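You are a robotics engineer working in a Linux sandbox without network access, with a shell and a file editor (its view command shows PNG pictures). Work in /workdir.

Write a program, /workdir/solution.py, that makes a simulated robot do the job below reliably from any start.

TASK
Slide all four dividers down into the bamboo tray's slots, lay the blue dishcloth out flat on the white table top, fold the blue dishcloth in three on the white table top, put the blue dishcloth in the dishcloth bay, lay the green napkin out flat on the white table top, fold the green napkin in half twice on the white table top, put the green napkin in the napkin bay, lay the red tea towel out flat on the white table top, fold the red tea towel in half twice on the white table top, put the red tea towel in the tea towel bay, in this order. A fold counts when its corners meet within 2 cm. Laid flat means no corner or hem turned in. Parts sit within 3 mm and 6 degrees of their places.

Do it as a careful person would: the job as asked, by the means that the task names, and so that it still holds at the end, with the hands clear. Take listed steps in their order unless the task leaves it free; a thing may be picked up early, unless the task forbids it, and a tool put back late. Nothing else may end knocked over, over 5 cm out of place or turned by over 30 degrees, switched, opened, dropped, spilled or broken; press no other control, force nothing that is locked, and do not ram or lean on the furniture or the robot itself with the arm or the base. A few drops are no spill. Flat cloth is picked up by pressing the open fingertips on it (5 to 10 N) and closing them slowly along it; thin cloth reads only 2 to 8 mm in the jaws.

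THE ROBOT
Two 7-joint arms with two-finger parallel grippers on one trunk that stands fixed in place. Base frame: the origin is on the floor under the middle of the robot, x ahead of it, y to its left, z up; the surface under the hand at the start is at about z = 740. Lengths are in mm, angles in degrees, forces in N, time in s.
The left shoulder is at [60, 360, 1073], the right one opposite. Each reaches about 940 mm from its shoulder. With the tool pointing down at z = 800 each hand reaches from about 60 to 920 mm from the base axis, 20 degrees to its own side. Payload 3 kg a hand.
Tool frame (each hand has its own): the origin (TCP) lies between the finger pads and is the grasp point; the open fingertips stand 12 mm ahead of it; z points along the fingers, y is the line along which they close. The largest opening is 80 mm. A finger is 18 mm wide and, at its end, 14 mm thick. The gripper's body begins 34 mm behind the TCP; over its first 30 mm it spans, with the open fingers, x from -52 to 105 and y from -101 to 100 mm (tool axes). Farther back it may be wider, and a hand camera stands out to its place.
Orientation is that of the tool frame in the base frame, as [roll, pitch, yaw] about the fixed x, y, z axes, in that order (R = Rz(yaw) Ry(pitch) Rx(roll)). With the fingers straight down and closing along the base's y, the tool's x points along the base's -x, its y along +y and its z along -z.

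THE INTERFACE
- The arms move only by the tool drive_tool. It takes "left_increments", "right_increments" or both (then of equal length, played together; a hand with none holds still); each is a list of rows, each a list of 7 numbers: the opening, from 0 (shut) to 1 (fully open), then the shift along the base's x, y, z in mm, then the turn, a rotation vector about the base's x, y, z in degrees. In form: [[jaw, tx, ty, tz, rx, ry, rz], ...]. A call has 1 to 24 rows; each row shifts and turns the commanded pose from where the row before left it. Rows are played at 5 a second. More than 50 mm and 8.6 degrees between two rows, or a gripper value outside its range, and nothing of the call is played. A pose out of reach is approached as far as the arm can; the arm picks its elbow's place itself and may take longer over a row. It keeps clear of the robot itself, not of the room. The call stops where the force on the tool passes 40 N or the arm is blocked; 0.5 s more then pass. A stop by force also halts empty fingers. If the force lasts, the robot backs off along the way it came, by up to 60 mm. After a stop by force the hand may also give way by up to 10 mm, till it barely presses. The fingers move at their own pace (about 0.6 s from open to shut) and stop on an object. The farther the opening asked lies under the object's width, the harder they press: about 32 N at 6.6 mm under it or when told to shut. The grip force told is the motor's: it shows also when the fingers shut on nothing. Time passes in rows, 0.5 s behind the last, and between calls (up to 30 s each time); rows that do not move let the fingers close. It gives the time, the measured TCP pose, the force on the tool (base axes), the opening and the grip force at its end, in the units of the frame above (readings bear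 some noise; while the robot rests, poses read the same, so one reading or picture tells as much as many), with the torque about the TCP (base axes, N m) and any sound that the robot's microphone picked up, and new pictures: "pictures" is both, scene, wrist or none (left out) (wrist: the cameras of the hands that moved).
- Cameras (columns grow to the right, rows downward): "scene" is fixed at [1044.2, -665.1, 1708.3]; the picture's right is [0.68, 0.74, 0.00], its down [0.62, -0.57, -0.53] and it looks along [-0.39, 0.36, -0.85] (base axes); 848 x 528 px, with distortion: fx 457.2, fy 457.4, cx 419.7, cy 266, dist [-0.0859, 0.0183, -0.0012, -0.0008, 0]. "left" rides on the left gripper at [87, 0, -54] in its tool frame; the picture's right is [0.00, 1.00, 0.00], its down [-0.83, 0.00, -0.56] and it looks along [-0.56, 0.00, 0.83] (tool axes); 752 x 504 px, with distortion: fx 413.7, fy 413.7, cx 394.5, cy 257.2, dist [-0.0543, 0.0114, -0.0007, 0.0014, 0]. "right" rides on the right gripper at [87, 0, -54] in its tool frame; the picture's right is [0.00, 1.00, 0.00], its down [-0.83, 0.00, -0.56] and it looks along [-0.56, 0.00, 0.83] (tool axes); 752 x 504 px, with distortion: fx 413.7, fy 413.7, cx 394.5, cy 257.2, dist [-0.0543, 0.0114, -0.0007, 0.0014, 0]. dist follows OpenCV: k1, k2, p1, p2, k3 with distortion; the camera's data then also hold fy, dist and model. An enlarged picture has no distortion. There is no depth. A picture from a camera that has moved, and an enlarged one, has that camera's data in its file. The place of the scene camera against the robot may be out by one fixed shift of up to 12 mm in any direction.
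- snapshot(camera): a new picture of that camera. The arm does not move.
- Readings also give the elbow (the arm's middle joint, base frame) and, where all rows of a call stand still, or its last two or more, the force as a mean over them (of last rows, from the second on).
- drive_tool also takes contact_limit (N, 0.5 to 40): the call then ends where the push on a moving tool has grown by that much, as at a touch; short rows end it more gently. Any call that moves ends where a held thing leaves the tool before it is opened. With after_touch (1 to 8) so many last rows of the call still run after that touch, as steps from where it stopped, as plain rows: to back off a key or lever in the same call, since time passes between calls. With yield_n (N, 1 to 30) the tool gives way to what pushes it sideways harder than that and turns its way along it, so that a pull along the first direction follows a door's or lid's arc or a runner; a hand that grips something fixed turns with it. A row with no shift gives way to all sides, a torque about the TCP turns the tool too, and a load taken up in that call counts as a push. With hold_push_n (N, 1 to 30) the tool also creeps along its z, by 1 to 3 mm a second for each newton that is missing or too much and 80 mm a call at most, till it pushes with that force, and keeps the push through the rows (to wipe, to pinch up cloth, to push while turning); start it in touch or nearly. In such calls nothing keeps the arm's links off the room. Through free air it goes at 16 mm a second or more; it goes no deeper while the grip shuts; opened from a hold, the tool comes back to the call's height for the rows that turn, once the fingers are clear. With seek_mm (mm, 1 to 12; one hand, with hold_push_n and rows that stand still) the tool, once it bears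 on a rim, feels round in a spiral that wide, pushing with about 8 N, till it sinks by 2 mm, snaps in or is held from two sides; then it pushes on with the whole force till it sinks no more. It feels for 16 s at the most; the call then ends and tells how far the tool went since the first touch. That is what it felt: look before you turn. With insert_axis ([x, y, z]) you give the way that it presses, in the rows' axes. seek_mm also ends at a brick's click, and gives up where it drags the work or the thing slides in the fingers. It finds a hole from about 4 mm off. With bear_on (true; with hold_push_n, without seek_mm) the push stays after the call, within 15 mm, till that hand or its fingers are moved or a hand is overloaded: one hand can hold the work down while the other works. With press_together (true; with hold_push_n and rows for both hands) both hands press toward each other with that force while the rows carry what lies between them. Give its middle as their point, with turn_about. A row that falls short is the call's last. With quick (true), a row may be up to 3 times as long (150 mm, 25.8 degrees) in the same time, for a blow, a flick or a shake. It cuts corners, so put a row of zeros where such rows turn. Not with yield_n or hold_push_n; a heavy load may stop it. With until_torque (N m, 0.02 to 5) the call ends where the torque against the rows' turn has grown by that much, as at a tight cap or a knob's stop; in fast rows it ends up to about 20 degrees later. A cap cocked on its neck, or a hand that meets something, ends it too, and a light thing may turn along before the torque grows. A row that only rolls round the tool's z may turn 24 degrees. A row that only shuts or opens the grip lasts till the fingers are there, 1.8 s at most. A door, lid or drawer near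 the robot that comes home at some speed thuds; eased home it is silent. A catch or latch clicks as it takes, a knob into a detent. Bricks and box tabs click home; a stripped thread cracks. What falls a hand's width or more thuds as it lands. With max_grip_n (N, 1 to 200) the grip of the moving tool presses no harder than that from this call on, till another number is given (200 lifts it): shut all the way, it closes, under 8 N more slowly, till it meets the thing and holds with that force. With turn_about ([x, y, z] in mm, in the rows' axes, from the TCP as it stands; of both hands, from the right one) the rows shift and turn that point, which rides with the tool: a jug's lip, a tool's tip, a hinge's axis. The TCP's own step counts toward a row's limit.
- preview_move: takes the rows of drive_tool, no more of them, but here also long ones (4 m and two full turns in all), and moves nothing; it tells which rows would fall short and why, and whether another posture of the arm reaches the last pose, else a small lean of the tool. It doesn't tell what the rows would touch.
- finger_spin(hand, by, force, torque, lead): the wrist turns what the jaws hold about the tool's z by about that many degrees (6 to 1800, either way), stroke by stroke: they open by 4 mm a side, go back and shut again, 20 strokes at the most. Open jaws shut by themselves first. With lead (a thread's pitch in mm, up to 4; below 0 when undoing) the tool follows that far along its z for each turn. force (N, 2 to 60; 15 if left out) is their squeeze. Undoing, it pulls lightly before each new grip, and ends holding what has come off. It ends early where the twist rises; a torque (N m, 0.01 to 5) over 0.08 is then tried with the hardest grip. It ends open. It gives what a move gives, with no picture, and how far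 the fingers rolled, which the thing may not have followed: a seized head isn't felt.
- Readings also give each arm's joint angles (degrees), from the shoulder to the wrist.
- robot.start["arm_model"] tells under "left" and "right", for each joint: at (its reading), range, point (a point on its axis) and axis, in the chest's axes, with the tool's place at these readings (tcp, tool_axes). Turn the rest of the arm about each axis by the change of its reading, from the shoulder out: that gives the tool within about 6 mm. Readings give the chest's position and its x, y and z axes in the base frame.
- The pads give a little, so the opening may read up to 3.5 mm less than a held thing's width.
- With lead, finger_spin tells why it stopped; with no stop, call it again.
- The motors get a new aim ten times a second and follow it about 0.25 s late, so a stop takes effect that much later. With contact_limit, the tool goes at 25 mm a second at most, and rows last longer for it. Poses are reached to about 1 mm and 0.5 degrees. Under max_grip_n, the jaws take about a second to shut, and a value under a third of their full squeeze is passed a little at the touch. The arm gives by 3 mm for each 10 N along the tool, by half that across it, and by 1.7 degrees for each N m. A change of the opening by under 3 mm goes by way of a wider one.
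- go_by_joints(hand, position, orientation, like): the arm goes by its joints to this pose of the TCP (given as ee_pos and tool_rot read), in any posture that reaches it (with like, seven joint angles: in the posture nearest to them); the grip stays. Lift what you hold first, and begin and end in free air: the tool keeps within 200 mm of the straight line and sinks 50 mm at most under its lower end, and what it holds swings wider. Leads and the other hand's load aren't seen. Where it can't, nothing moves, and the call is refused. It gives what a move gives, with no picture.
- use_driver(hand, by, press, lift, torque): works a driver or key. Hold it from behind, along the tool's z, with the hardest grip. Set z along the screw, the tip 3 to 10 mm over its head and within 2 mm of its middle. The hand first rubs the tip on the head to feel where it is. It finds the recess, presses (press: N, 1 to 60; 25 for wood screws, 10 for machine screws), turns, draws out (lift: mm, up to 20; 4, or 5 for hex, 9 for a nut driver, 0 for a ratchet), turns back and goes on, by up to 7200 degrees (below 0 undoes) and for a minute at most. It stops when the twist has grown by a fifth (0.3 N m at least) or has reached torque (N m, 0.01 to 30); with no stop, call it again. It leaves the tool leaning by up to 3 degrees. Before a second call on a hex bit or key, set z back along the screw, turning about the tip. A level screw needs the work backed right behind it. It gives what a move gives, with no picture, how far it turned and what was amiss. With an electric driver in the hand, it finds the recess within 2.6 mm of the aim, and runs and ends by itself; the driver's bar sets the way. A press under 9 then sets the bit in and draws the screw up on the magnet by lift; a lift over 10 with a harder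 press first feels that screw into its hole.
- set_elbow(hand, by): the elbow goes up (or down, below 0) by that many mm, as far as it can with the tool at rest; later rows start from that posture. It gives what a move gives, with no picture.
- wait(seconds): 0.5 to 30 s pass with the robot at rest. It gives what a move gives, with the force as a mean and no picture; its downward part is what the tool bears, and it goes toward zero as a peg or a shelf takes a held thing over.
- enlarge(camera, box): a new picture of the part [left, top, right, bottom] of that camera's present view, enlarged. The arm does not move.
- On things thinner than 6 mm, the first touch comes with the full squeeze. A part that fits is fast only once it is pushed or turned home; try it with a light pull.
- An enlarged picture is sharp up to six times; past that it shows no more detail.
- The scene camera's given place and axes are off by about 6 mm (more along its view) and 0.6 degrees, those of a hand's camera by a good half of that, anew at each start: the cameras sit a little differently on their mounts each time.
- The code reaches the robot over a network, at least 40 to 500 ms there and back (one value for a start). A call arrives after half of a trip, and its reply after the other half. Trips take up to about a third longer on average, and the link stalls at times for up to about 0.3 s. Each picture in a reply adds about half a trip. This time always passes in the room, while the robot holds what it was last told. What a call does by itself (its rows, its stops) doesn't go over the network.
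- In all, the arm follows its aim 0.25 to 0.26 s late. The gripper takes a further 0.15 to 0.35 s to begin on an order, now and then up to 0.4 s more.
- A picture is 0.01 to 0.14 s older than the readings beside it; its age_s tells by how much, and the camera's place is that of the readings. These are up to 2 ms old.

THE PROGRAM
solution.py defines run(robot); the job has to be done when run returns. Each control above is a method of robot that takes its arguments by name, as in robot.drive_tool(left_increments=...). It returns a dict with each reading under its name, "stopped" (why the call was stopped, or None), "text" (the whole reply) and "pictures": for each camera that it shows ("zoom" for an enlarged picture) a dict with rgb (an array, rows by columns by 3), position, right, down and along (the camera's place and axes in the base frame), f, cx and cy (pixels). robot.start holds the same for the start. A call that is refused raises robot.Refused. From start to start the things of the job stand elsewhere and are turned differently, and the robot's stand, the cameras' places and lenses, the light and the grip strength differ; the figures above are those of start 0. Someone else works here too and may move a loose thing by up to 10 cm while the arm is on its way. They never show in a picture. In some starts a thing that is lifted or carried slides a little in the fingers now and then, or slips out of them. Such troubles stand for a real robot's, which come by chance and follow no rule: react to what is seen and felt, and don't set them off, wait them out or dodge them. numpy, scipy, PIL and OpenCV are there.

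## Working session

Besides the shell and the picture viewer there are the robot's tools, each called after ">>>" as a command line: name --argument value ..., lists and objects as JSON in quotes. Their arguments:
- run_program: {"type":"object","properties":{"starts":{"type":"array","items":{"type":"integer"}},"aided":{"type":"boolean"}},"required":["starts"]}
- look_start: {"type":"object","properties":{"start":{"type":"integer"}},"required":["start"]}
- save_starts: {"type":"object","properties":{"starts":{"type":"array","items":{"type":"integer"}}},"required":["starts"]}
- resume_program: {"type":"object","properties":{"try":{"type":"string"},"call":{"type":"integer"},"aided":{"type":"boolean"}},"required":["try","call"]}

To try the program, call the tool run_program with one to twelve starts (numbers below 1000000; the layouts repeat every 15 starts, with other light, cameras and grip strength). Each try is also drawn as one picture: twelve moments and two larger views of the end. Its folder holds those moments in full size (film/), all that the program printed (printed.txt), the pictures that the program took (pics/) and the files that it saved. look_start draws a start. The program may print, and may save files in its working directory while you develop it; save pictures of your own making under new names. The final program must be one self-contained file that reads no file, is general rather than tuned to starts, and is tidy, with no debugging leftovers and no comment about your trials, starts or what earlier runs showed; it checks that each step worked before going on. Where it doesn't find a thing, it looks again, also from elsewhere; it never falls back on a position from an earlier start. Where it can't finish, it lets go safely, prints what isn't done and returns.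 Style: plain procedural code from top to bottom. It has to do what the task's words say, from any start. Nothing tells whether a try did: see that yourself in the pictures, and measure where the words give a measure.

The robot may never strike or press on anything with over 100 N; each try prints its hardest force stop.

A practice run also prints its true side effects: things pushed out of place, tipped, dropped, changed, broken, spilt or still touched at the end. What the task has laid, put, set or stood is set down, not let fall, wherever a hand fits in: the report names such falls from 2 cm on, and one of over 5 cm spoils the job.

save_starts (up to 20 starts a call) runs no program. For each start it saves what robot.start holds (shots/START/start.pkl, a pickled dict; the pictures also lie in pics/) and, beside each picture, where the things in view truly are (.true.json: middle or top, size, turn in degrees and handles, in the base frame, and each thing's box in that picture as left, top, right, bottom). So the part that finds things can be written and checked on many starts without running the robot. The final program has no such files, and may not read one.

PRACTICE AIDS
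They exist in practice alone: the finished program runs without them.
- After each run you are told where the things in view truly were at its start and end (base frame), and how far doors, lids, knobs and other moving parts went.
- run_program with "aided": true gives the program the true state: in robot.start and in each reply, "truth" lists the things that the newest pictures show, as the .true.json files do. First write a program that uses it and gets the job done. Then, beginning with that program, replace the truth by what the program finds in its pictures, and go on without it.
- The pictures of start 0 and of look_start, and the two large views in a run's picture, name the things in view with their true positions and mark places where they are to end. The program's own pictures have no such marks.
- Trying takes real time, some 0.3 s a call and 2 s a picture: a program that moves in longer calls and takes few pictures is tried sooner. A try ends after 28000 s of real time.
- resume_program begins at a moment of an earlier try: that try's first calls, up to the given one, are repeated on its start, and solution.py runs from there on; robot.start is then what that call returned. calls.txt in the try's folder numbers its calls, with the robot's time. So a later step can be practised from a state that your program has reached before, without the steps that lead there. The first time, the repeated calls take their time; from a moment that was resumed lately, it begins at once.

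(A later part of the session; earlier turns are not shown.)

View /workdir/tmp/m.png

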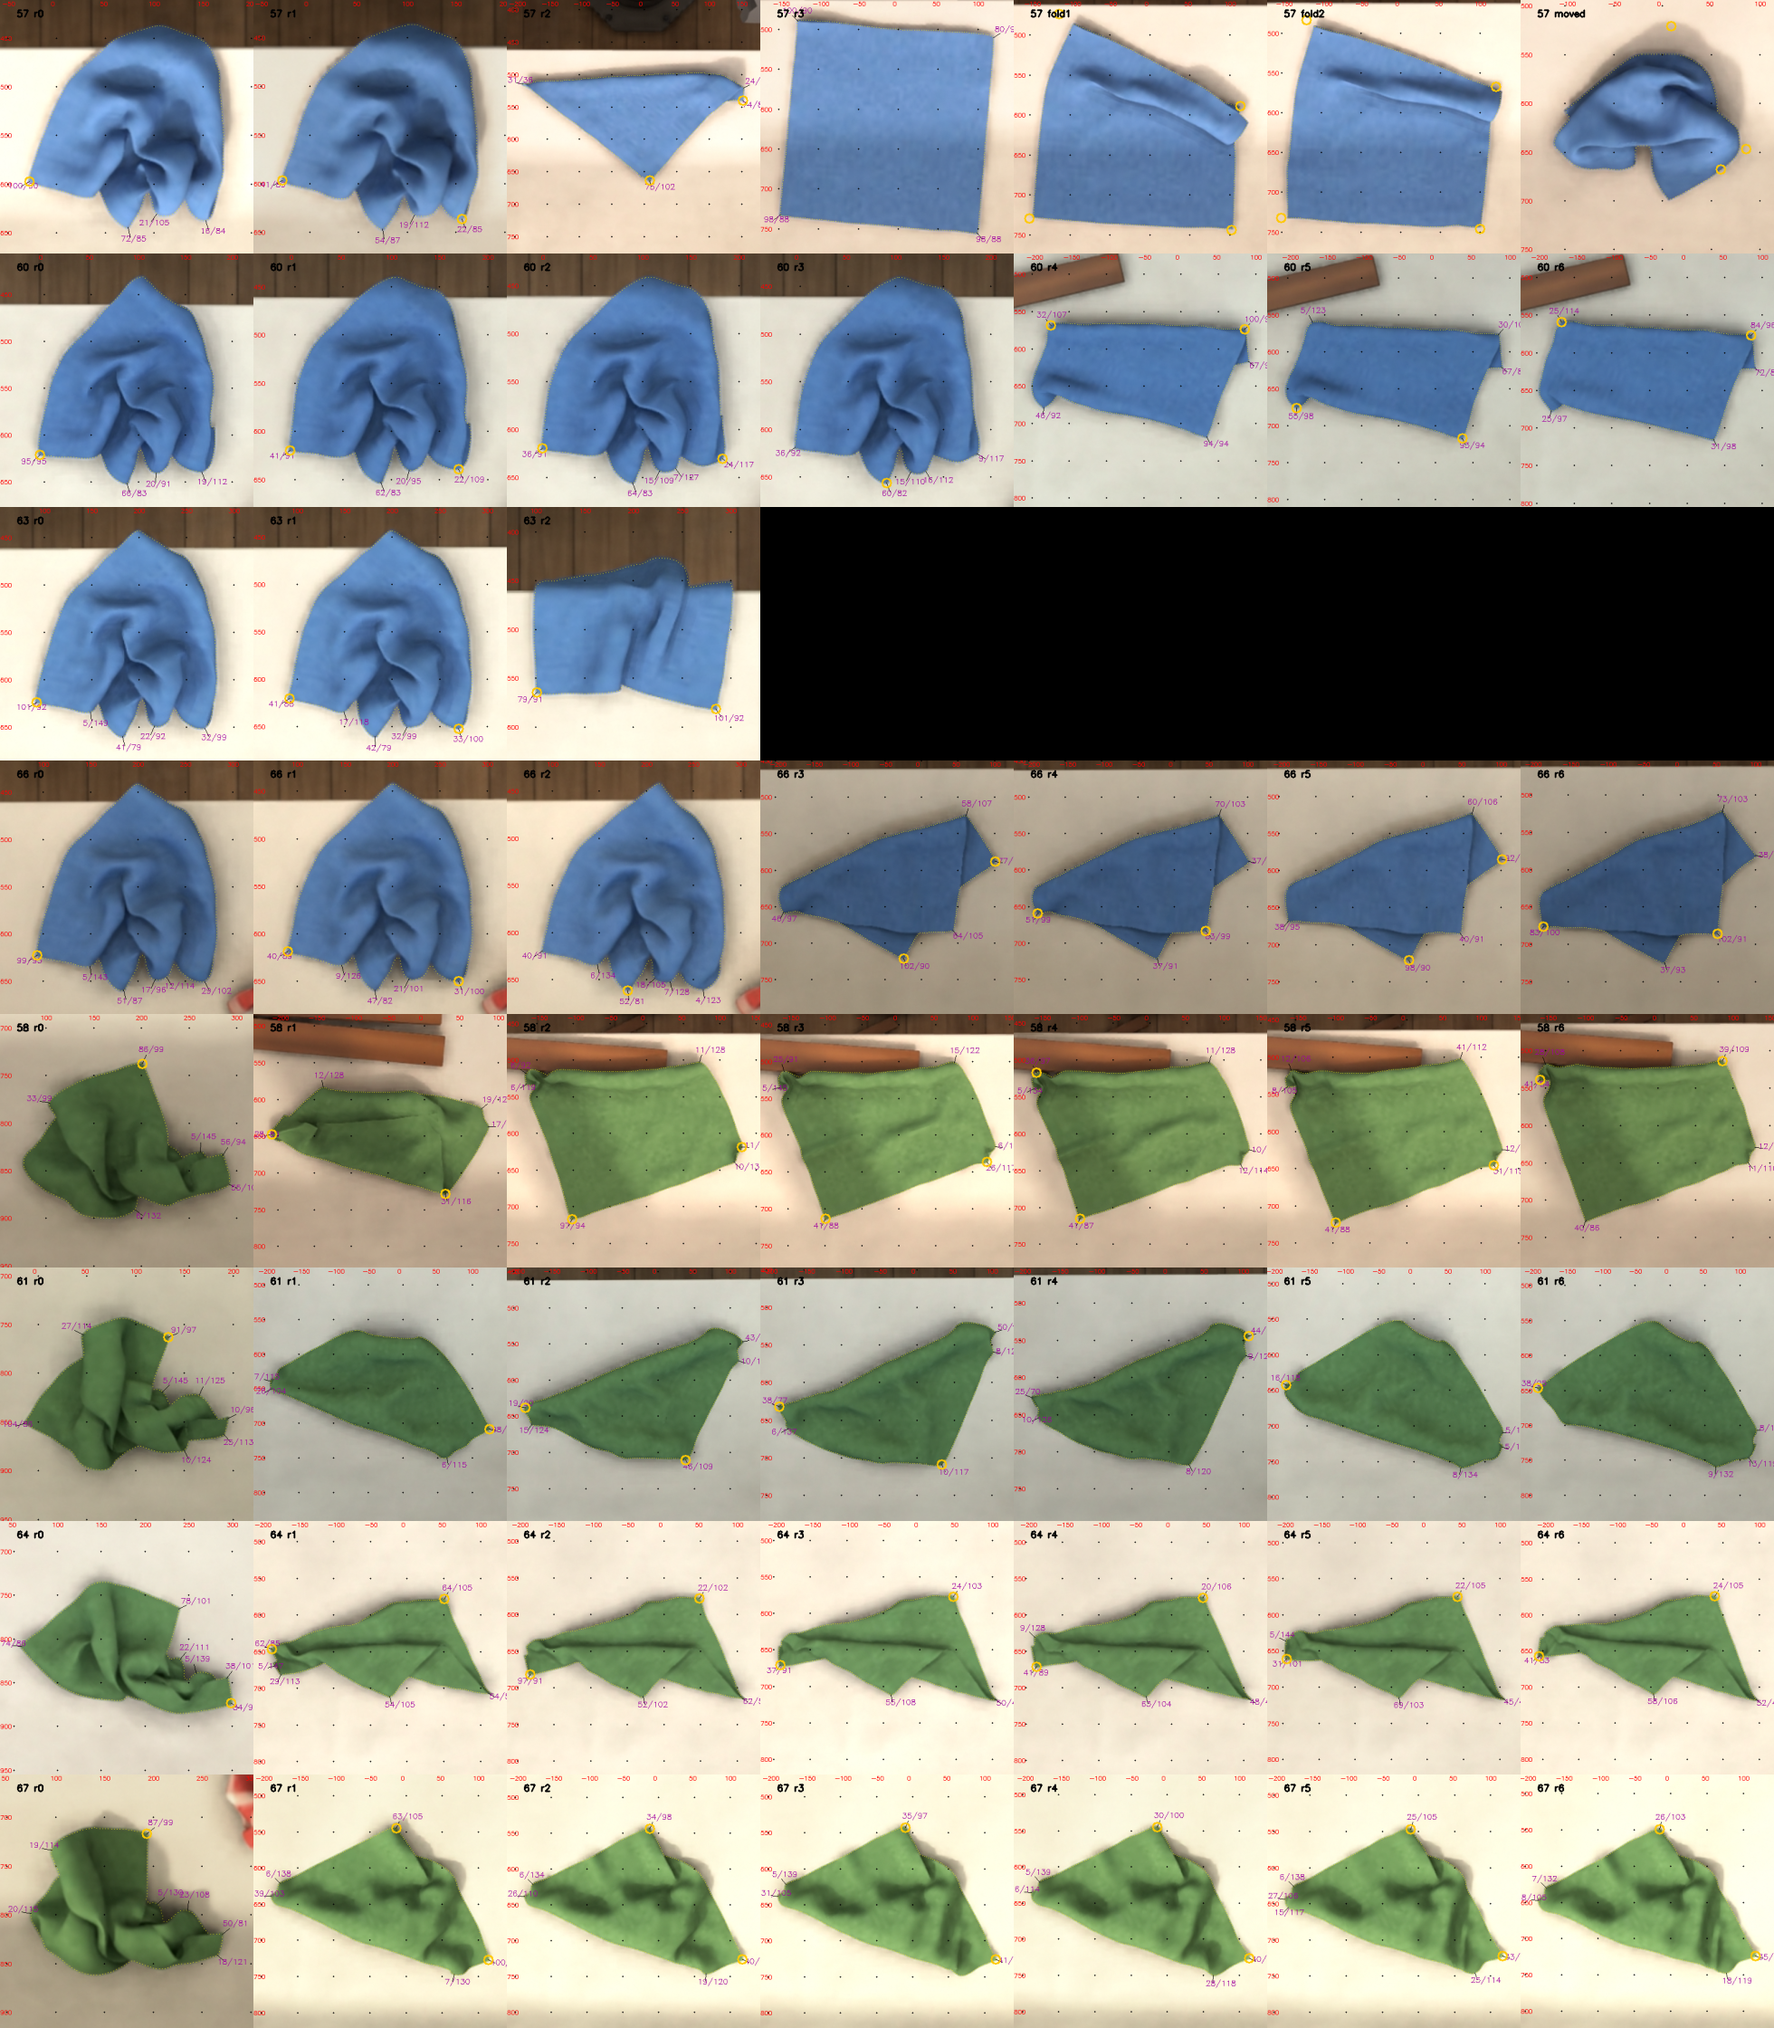

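```bash
cd /workdir && wc -l src/*.py dev.py solution.py && cat src/a_motion.py src/b_camera.py
```

```text
  172 src/a_motion.py
  111 src/b_camera.py
  238 src/c_wood.py
  332 src/d_dividers.py
  120 src/e_outline.py
  155 src/f_handling.py
   88 dev.py
   82 solution.py
 1298 total
import math

import cv2
import numpy as np
from scipy import ndimage, optimize
from scipy.spatial.transform import Rotation

# Lengths are in mm, angles in degrees, forces in N; places are in the robot's base frame.
HANDS = ("left", "right")
DOWN = np.diag([-1.0, 1.0, -1.0])
UP = np.array([0.0, 0.0, 1.0])
SHOULDER = {"left": np.array([60.0, 360.0, 1073.0]), "right": np.array([60.0, -360.0, 1073.0])}
CAMERA_IN_TOOL = np.array([87.0, 0.0, -54.0])
CAMERA_PITCH = 34.3
FINGERTIP = 12.0
TABLE = 740.0

state = {}


# ---------------------------------------------------------------- geometry

def unit(v):
    return np.asarray(v, float) / max(np.linalg.norm(v), 1e-9)


def heading(angle):
    return np.array([math.cos(math.radians(angle)), math.sin(math.radians(angle)), 0.0])


def bearing(v):
    return math.degrees(math.atan2(v[1], v[0]))


def wrap(angle, period=360.0):
    return (angle + period / 2) % period - period / 2


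def turn(axis, angle):
    return Rotation.from_rotvec(unit(axis) * angle, degrees=True).as_matrix()


def at(p, z):
    return np.array([p[0], p[1], z], float)


def tool(yaw, lean=0.0, toward=0.0):
    """Fingers down, turned by yaw, their tips then swung by lean toward the given bearing."""
    return turn(heading(toward - 90), lean) @ turn(UP, yaw) @ DOWN


def reach_margin(hand, p, R):
    """How much farther the arm could stretch at this tool pose."""
    flange = np.asarray(p) - 207 * R[:, 2] - SHOULDER[hand]
    along = flange @ R[:, 2]
    return 700 - math.hypot(along, np.linalg.norm(flange - along * R[:, 2]) - 88)


# ---------------------------------------------------------------- motion

def position(hand):
    return np.array(state["reply"][hand + "_ee_pos"], float)


def orientation(hand):
    return Rotation.from_euler("xyz", state["reply"][hand + "_tool_rot"], degrees=True).as_matrix()


def opening(hand):
    return state["reply"][hand + "_grip_width"]


def aim(hand):
    return state["aim"][hand]


def take_reply(reply):
    """Keep the newest readings, and hold the tracked aim of each hand close to where it really is."""
    state["reply"] = reply
    for hand in HANDS:
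        p, R, jaw = aim(hand)
        miss = position(hand) - p
        twist = Rotation.from_matrix(orientation(hand) @ R.T).as_rotvec()
        gain = 1.0 if np.linalg.norm(miss) > 2.5 or np.linalg.norm(twist) > 0.02 else 0.3
        state["aim"][hand] = (p + gain * miss, Rotation.from_rotvec(gain * twist).as_matrix() @ R, jaw)
    return reply


def way(hand, p=None, R=None, jaw=None, speed=240.0, rows=1):
    """A waypoint of one hand; what is left out stays as it is. jaw is the opening in mm."""
    return {hand: (p, R, jaw), "speed": speed, "rows": rows}


def both(*ways):
    """Waypoints of different hands, to be reached together."""
    joined = {key: value for w in ways for key, value in w.items()}
    return {**joined, "speed": min(w["speed"] for w in ways), "rows": max(w["rows"] for w in ways)}


def yaw_and_swing(hand, R):
    """An orientation as a turn about the vertical, within the wrist's range, followed by a swing of the fingers."""
    quaternion = Rotation.from_matrix(R @ DOWN).as_quat()
    middle = 40.0 if hand == "right" else -40.0
    yaw = middle + wrap(2 * bearing(quaternion[[3, 2]]) - middle)
    return np.r_[yaw, Rotation.from_matrix(R @ tool(yaw).T).as_rotvec(degrees=True)]


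def go(*ways, pictures=None, **options):
    """Drive through the waypoints in as few calls as possible."""
    hands = [h for h in HANDS if any(h in w for w in ways)]
    quick = any(w["speed"] > 250 for w in ways)
    now = dict(state["aim"])
    steps = []
    for w in ways:
        legs, count = {}, w["rows"]
        for h in hands:
            goal = [now[h][i] if v is None else v for i, v in enumerate(w.get(h, (None,) * 3))]
            legs[h] = [np.r_[p, yaw_and_swing(h, R), jaw] for p, R, jaw in (now[h], goal)]
            change = legs[h][1] - legs[h][0]
            count = max(count, math.ceil(np.linalg.norm(change[:3]) * 5 / w["speed"] - 1e-6),
                        math.ceil(1.1 * np.linalg.norm(change[3:7]) / (8.0 * max(1.0, w["speed"] / 250))))
        for k in range(count):
            rows = {}
            for h, (first, last) in legs.items():
                v = first + (last - first) * (k + 1) / count
                R = Rotation.from_rotvec(v[4:7], degrees=True).as_matrix() @ tool(v[3])
                spin = Rotation.from_matrix(R @ now[h][1].T).as_rotvec(degrees=True)
                rows[h] = [float(np.clip(v[7] / 80, 0, 1)), *map(float, v[:3] - now[h][0]), *map(float, spin)]
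                now[h] = (v[:3], R, v[7])
            steps.append((rows, dict(now)))
    if quick:
        options["quick"] = True
    for first in range(0, len(steps), 24):
        part = steps[first:first + 24]
        arguments = {h + "_increments": [rows[h] for rows, _ in part] for h in hands}
        if pictures and first + 24 >= len(steps):
            arguments["pictures"] = pictures
        state["aim"] = {**state["aim"], **{h: part[-1][1][h] for h in hands}}
        reply = take_reply(state["robot"].drive_tool(**arguments, **options))
        if reply["stopped"]:
            break
    return reply


def begin(robot):
    state.update(robot=robot, reply=robot.start, aim={}, filled=[], mount={h: np.zeros(6) for h in HANDS})
    for hand in HANDS:
        shut = robot.start[hand + "_finger_force"] > 5
        state["aim"][hand] = (position(hand), orientation(hand), 0.0 if shut else min(opening(hand), 80.0))


def camera_pose(p, yaw, tilt=0.0):
    """The tool pose that puts a hand's camera at p, looking down; tilt swings its view toward yaw."""
    R = tool(yaw, tilt - CAMERA_PITCH, yaw)
    return np.asarray(p, float) - R @ CAMERA_IN_TOOL, R


def park(hand):
    side = 1 if hand == "left" else -1
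    return way(hand, [420, 470 * side, 1050], tool(0), speed=450)


def viewpoint(hand, target, height, yaw, tilts=(0, 12, 24, 34)):
    """A tool pose in reach from which the camera has the target in view, as steeply as can be."""
    inward = unit(at(SHOULDER[hand] - at(target, 0), 0))
    for shift in range(0, 600, 20):
        for tilt in tilts:
            eye = at(target, TABLE + height) - heading(yaw) * height * math.tan(math.radians(tilt)) * 0.85
            p, R = camera_pose(eye + shift * inward, yaw, tilt)
            if reach_margin(hand, p, R) > 8:
                return p, R
    return p, R


# ---------------------------------------------------------------- cameras

def project(cam, points):
    """Pixel coordinates of points of the base frame."""
    d = np.asarray(points, float) - cam["position"]
    depth = np.maximum(d @ cam["along"], 1.0)
    x, y = np.clip(d @ cam["right"] / depth, -1.4, 1.4), np.clip(d @ cam["down"] / depth, -1.4, 1.4)
    if cam.get("dist") is not None:
        k1, k2, p1, p2, k3 = cam["dist"]
        r2 = x * x + y * y
        gain = 1 + r2 * (k1 + r2 * (k2 + r2 * k3))
        x, y = (x * gain + 2 * p1 * x * y + p2 * (r2 + 2 * x * x),
                y * gain + p1 * (r2 + 2 * y * y) + 2 * p2 * x * y)
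    return np.stack([cam["f"] * x + cam["cx"], cam.get("fy", cam["f"]) * y + cam["cy"]], -1)


def sample(image, pixels, outside=0):
    """Values of a picture at an array of pixel coordinates."""
    pixels = np.asarray(pixels, np.float32)
    grid = pixels.reshape(-1, pixels.shape[-2], 2)
    values = cv2.remap(image, grid, None, cv2.INTER_LINEAR, borderValue=(outside,) * 3)
    return values.reshape(pixels.shape[:-1] + image.shape[2:])


def plane_grid(box, z, step=1.0):
    """Points of a level plane; rows run along x and columns along y."""
    xs, ys = np.meshgrid(np.arange(box[0], box[1], step), np.arange(box[2], box[3], step), indexing="ij")
    return np.stack([xs, ys, np.full_like(xs, z, dtype=float)], -1)


def remounted(cam, mount):
    """The camera shifted and turned in its own axes by three lengths and three angles."""
    axes = np.column_stack([cam["right"], cam["down"], cam["along"]])
    turned = axes @ Rotation.from_rotvec(mount[3:], degrees=True).as_matrix()
    return {**cam, "position": cam["position"] + axes @ mount[:3],
            "right": turned[:, 0], "down": turned[:, 1], "along": turned[:, 2]}


def finger_mask(cam, gap):
    """The pixels of a hand's camera that its own fingers may cover."""
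    c, s = math.cos(math.radians(CAMERA_PITCH)), math.sin(math.radians(CAMERA_PITCH))
    own = {**cam, "position": CAMERA_IN_TOOL, "right": np.array([0.0, 1.0, 0.0]),
           "down": np.array([-c, 0.0, -s]), "along": np.array([-s, 0.0, c])}
    mask = np.zeros(cam["rgb"].shape[:2], np.uint8)
    for side in (-1, 1):
        corners = [(x, side * (gap / 2 + y), z) for x in (-12, 12)
                   for y, z in ((-4, 14), (17, 14), (-4, -10), (18, -3), (4, -30), (38, -30))]
        cv2.fillConvexPoly(mask, cv2.convexHull(np.int32(project(own, corners))), 1)
    return mask > 0


def make_view(cam, gap):
    """A hand's picture with the table's colour taken as white, and the pixels that can be trusted."""
    valid = ~finger_mask(cam, gap)
    rgb = cam["rgb"].astype(np.float32) + 4
    spread = np.log(rgb.max(2) / rgb.min(2))
    light = rgb.mean(2)
    pale = valid & (spread < 0.33) & (light > 0.6 * np.percentile(light[valid], 90)) & (rgb.max(2) < 250)
    white = np.median(rgb[pale], 0) if pale.sum() > 2000 else np.full(3, np.percentile(light, 90))
    colour = (rgb / white).astype(np.float32)
    logs = np.log(cv2.GaussianBlur(colour, (0, 0), 0.7))
    return {**cam, "colour": colour, "logs": logs, "valid": valid.astype(np.float32)}


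def view_of(hand):
    """The newest picture of a hand's camera, ready for measuring."""
    cam = remounted(state["reply"]["pictures"][hand], state["mount"][hand])
    return make_view(cam, opening(hand))


def look(hand, target, height, yaw, *others, tilts=(0, 12, 24, 34)):
    """Bring a hand's camera over the target and take a picture; others are waypoints of the other hand."""
    go(both(way(hand, *viewpoint(hand, target, height, yaw, tilts), 80, speed=450), *others), pictures="wrist")
    return view_of(hand)


def seen(view, points):
    return sample(view["valid"], project(view, points)) > 0.99


def hue_and_depth(logs):
    """The hue (0 is red, 45 orange, 90 yellow) and the depth of a colour, whatever the light on it."""
    red, yellow = logs[..., 0] - logs[..., 1], logs[..., 1] - logs[..., 2]
    return np.degrees(np.arctan2(yellow, red)), np.hypot(red, yellow)


def is_bamboo(logs):
    hue, depth = hue_and_depth(logs)
    return (hue > 47) & (hue < 80) & (depth > 0.3)


def is_walnut(logs):
    hue, depth = hue_and_depth(logs)
    return (hue > 8) & (hue < 44) & (depth > 0.17)


def is_table(logs):
    return (np.ptp(logs, axis=-1) < 0.22) & (logs.mean(-1) > -1.1)


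def table_map(views, box, z, step, test):
    """Per point of a level plane, the share of the pictures showing it in which it passes the test; nan if none does."""
    grid = plane_grid(box, z, step)
    votes, count = 0.0, 0.0
    for view in views:
        pixels = project(view, grid)
        shown = sample(view["valid"], pixels) > 0.99
        votes, count = votes + shown * test(sample(view["logs"], pixels)), count + shown
    return np.where(count > 0, votes / np.maximum(count, 1), np.nan)
```

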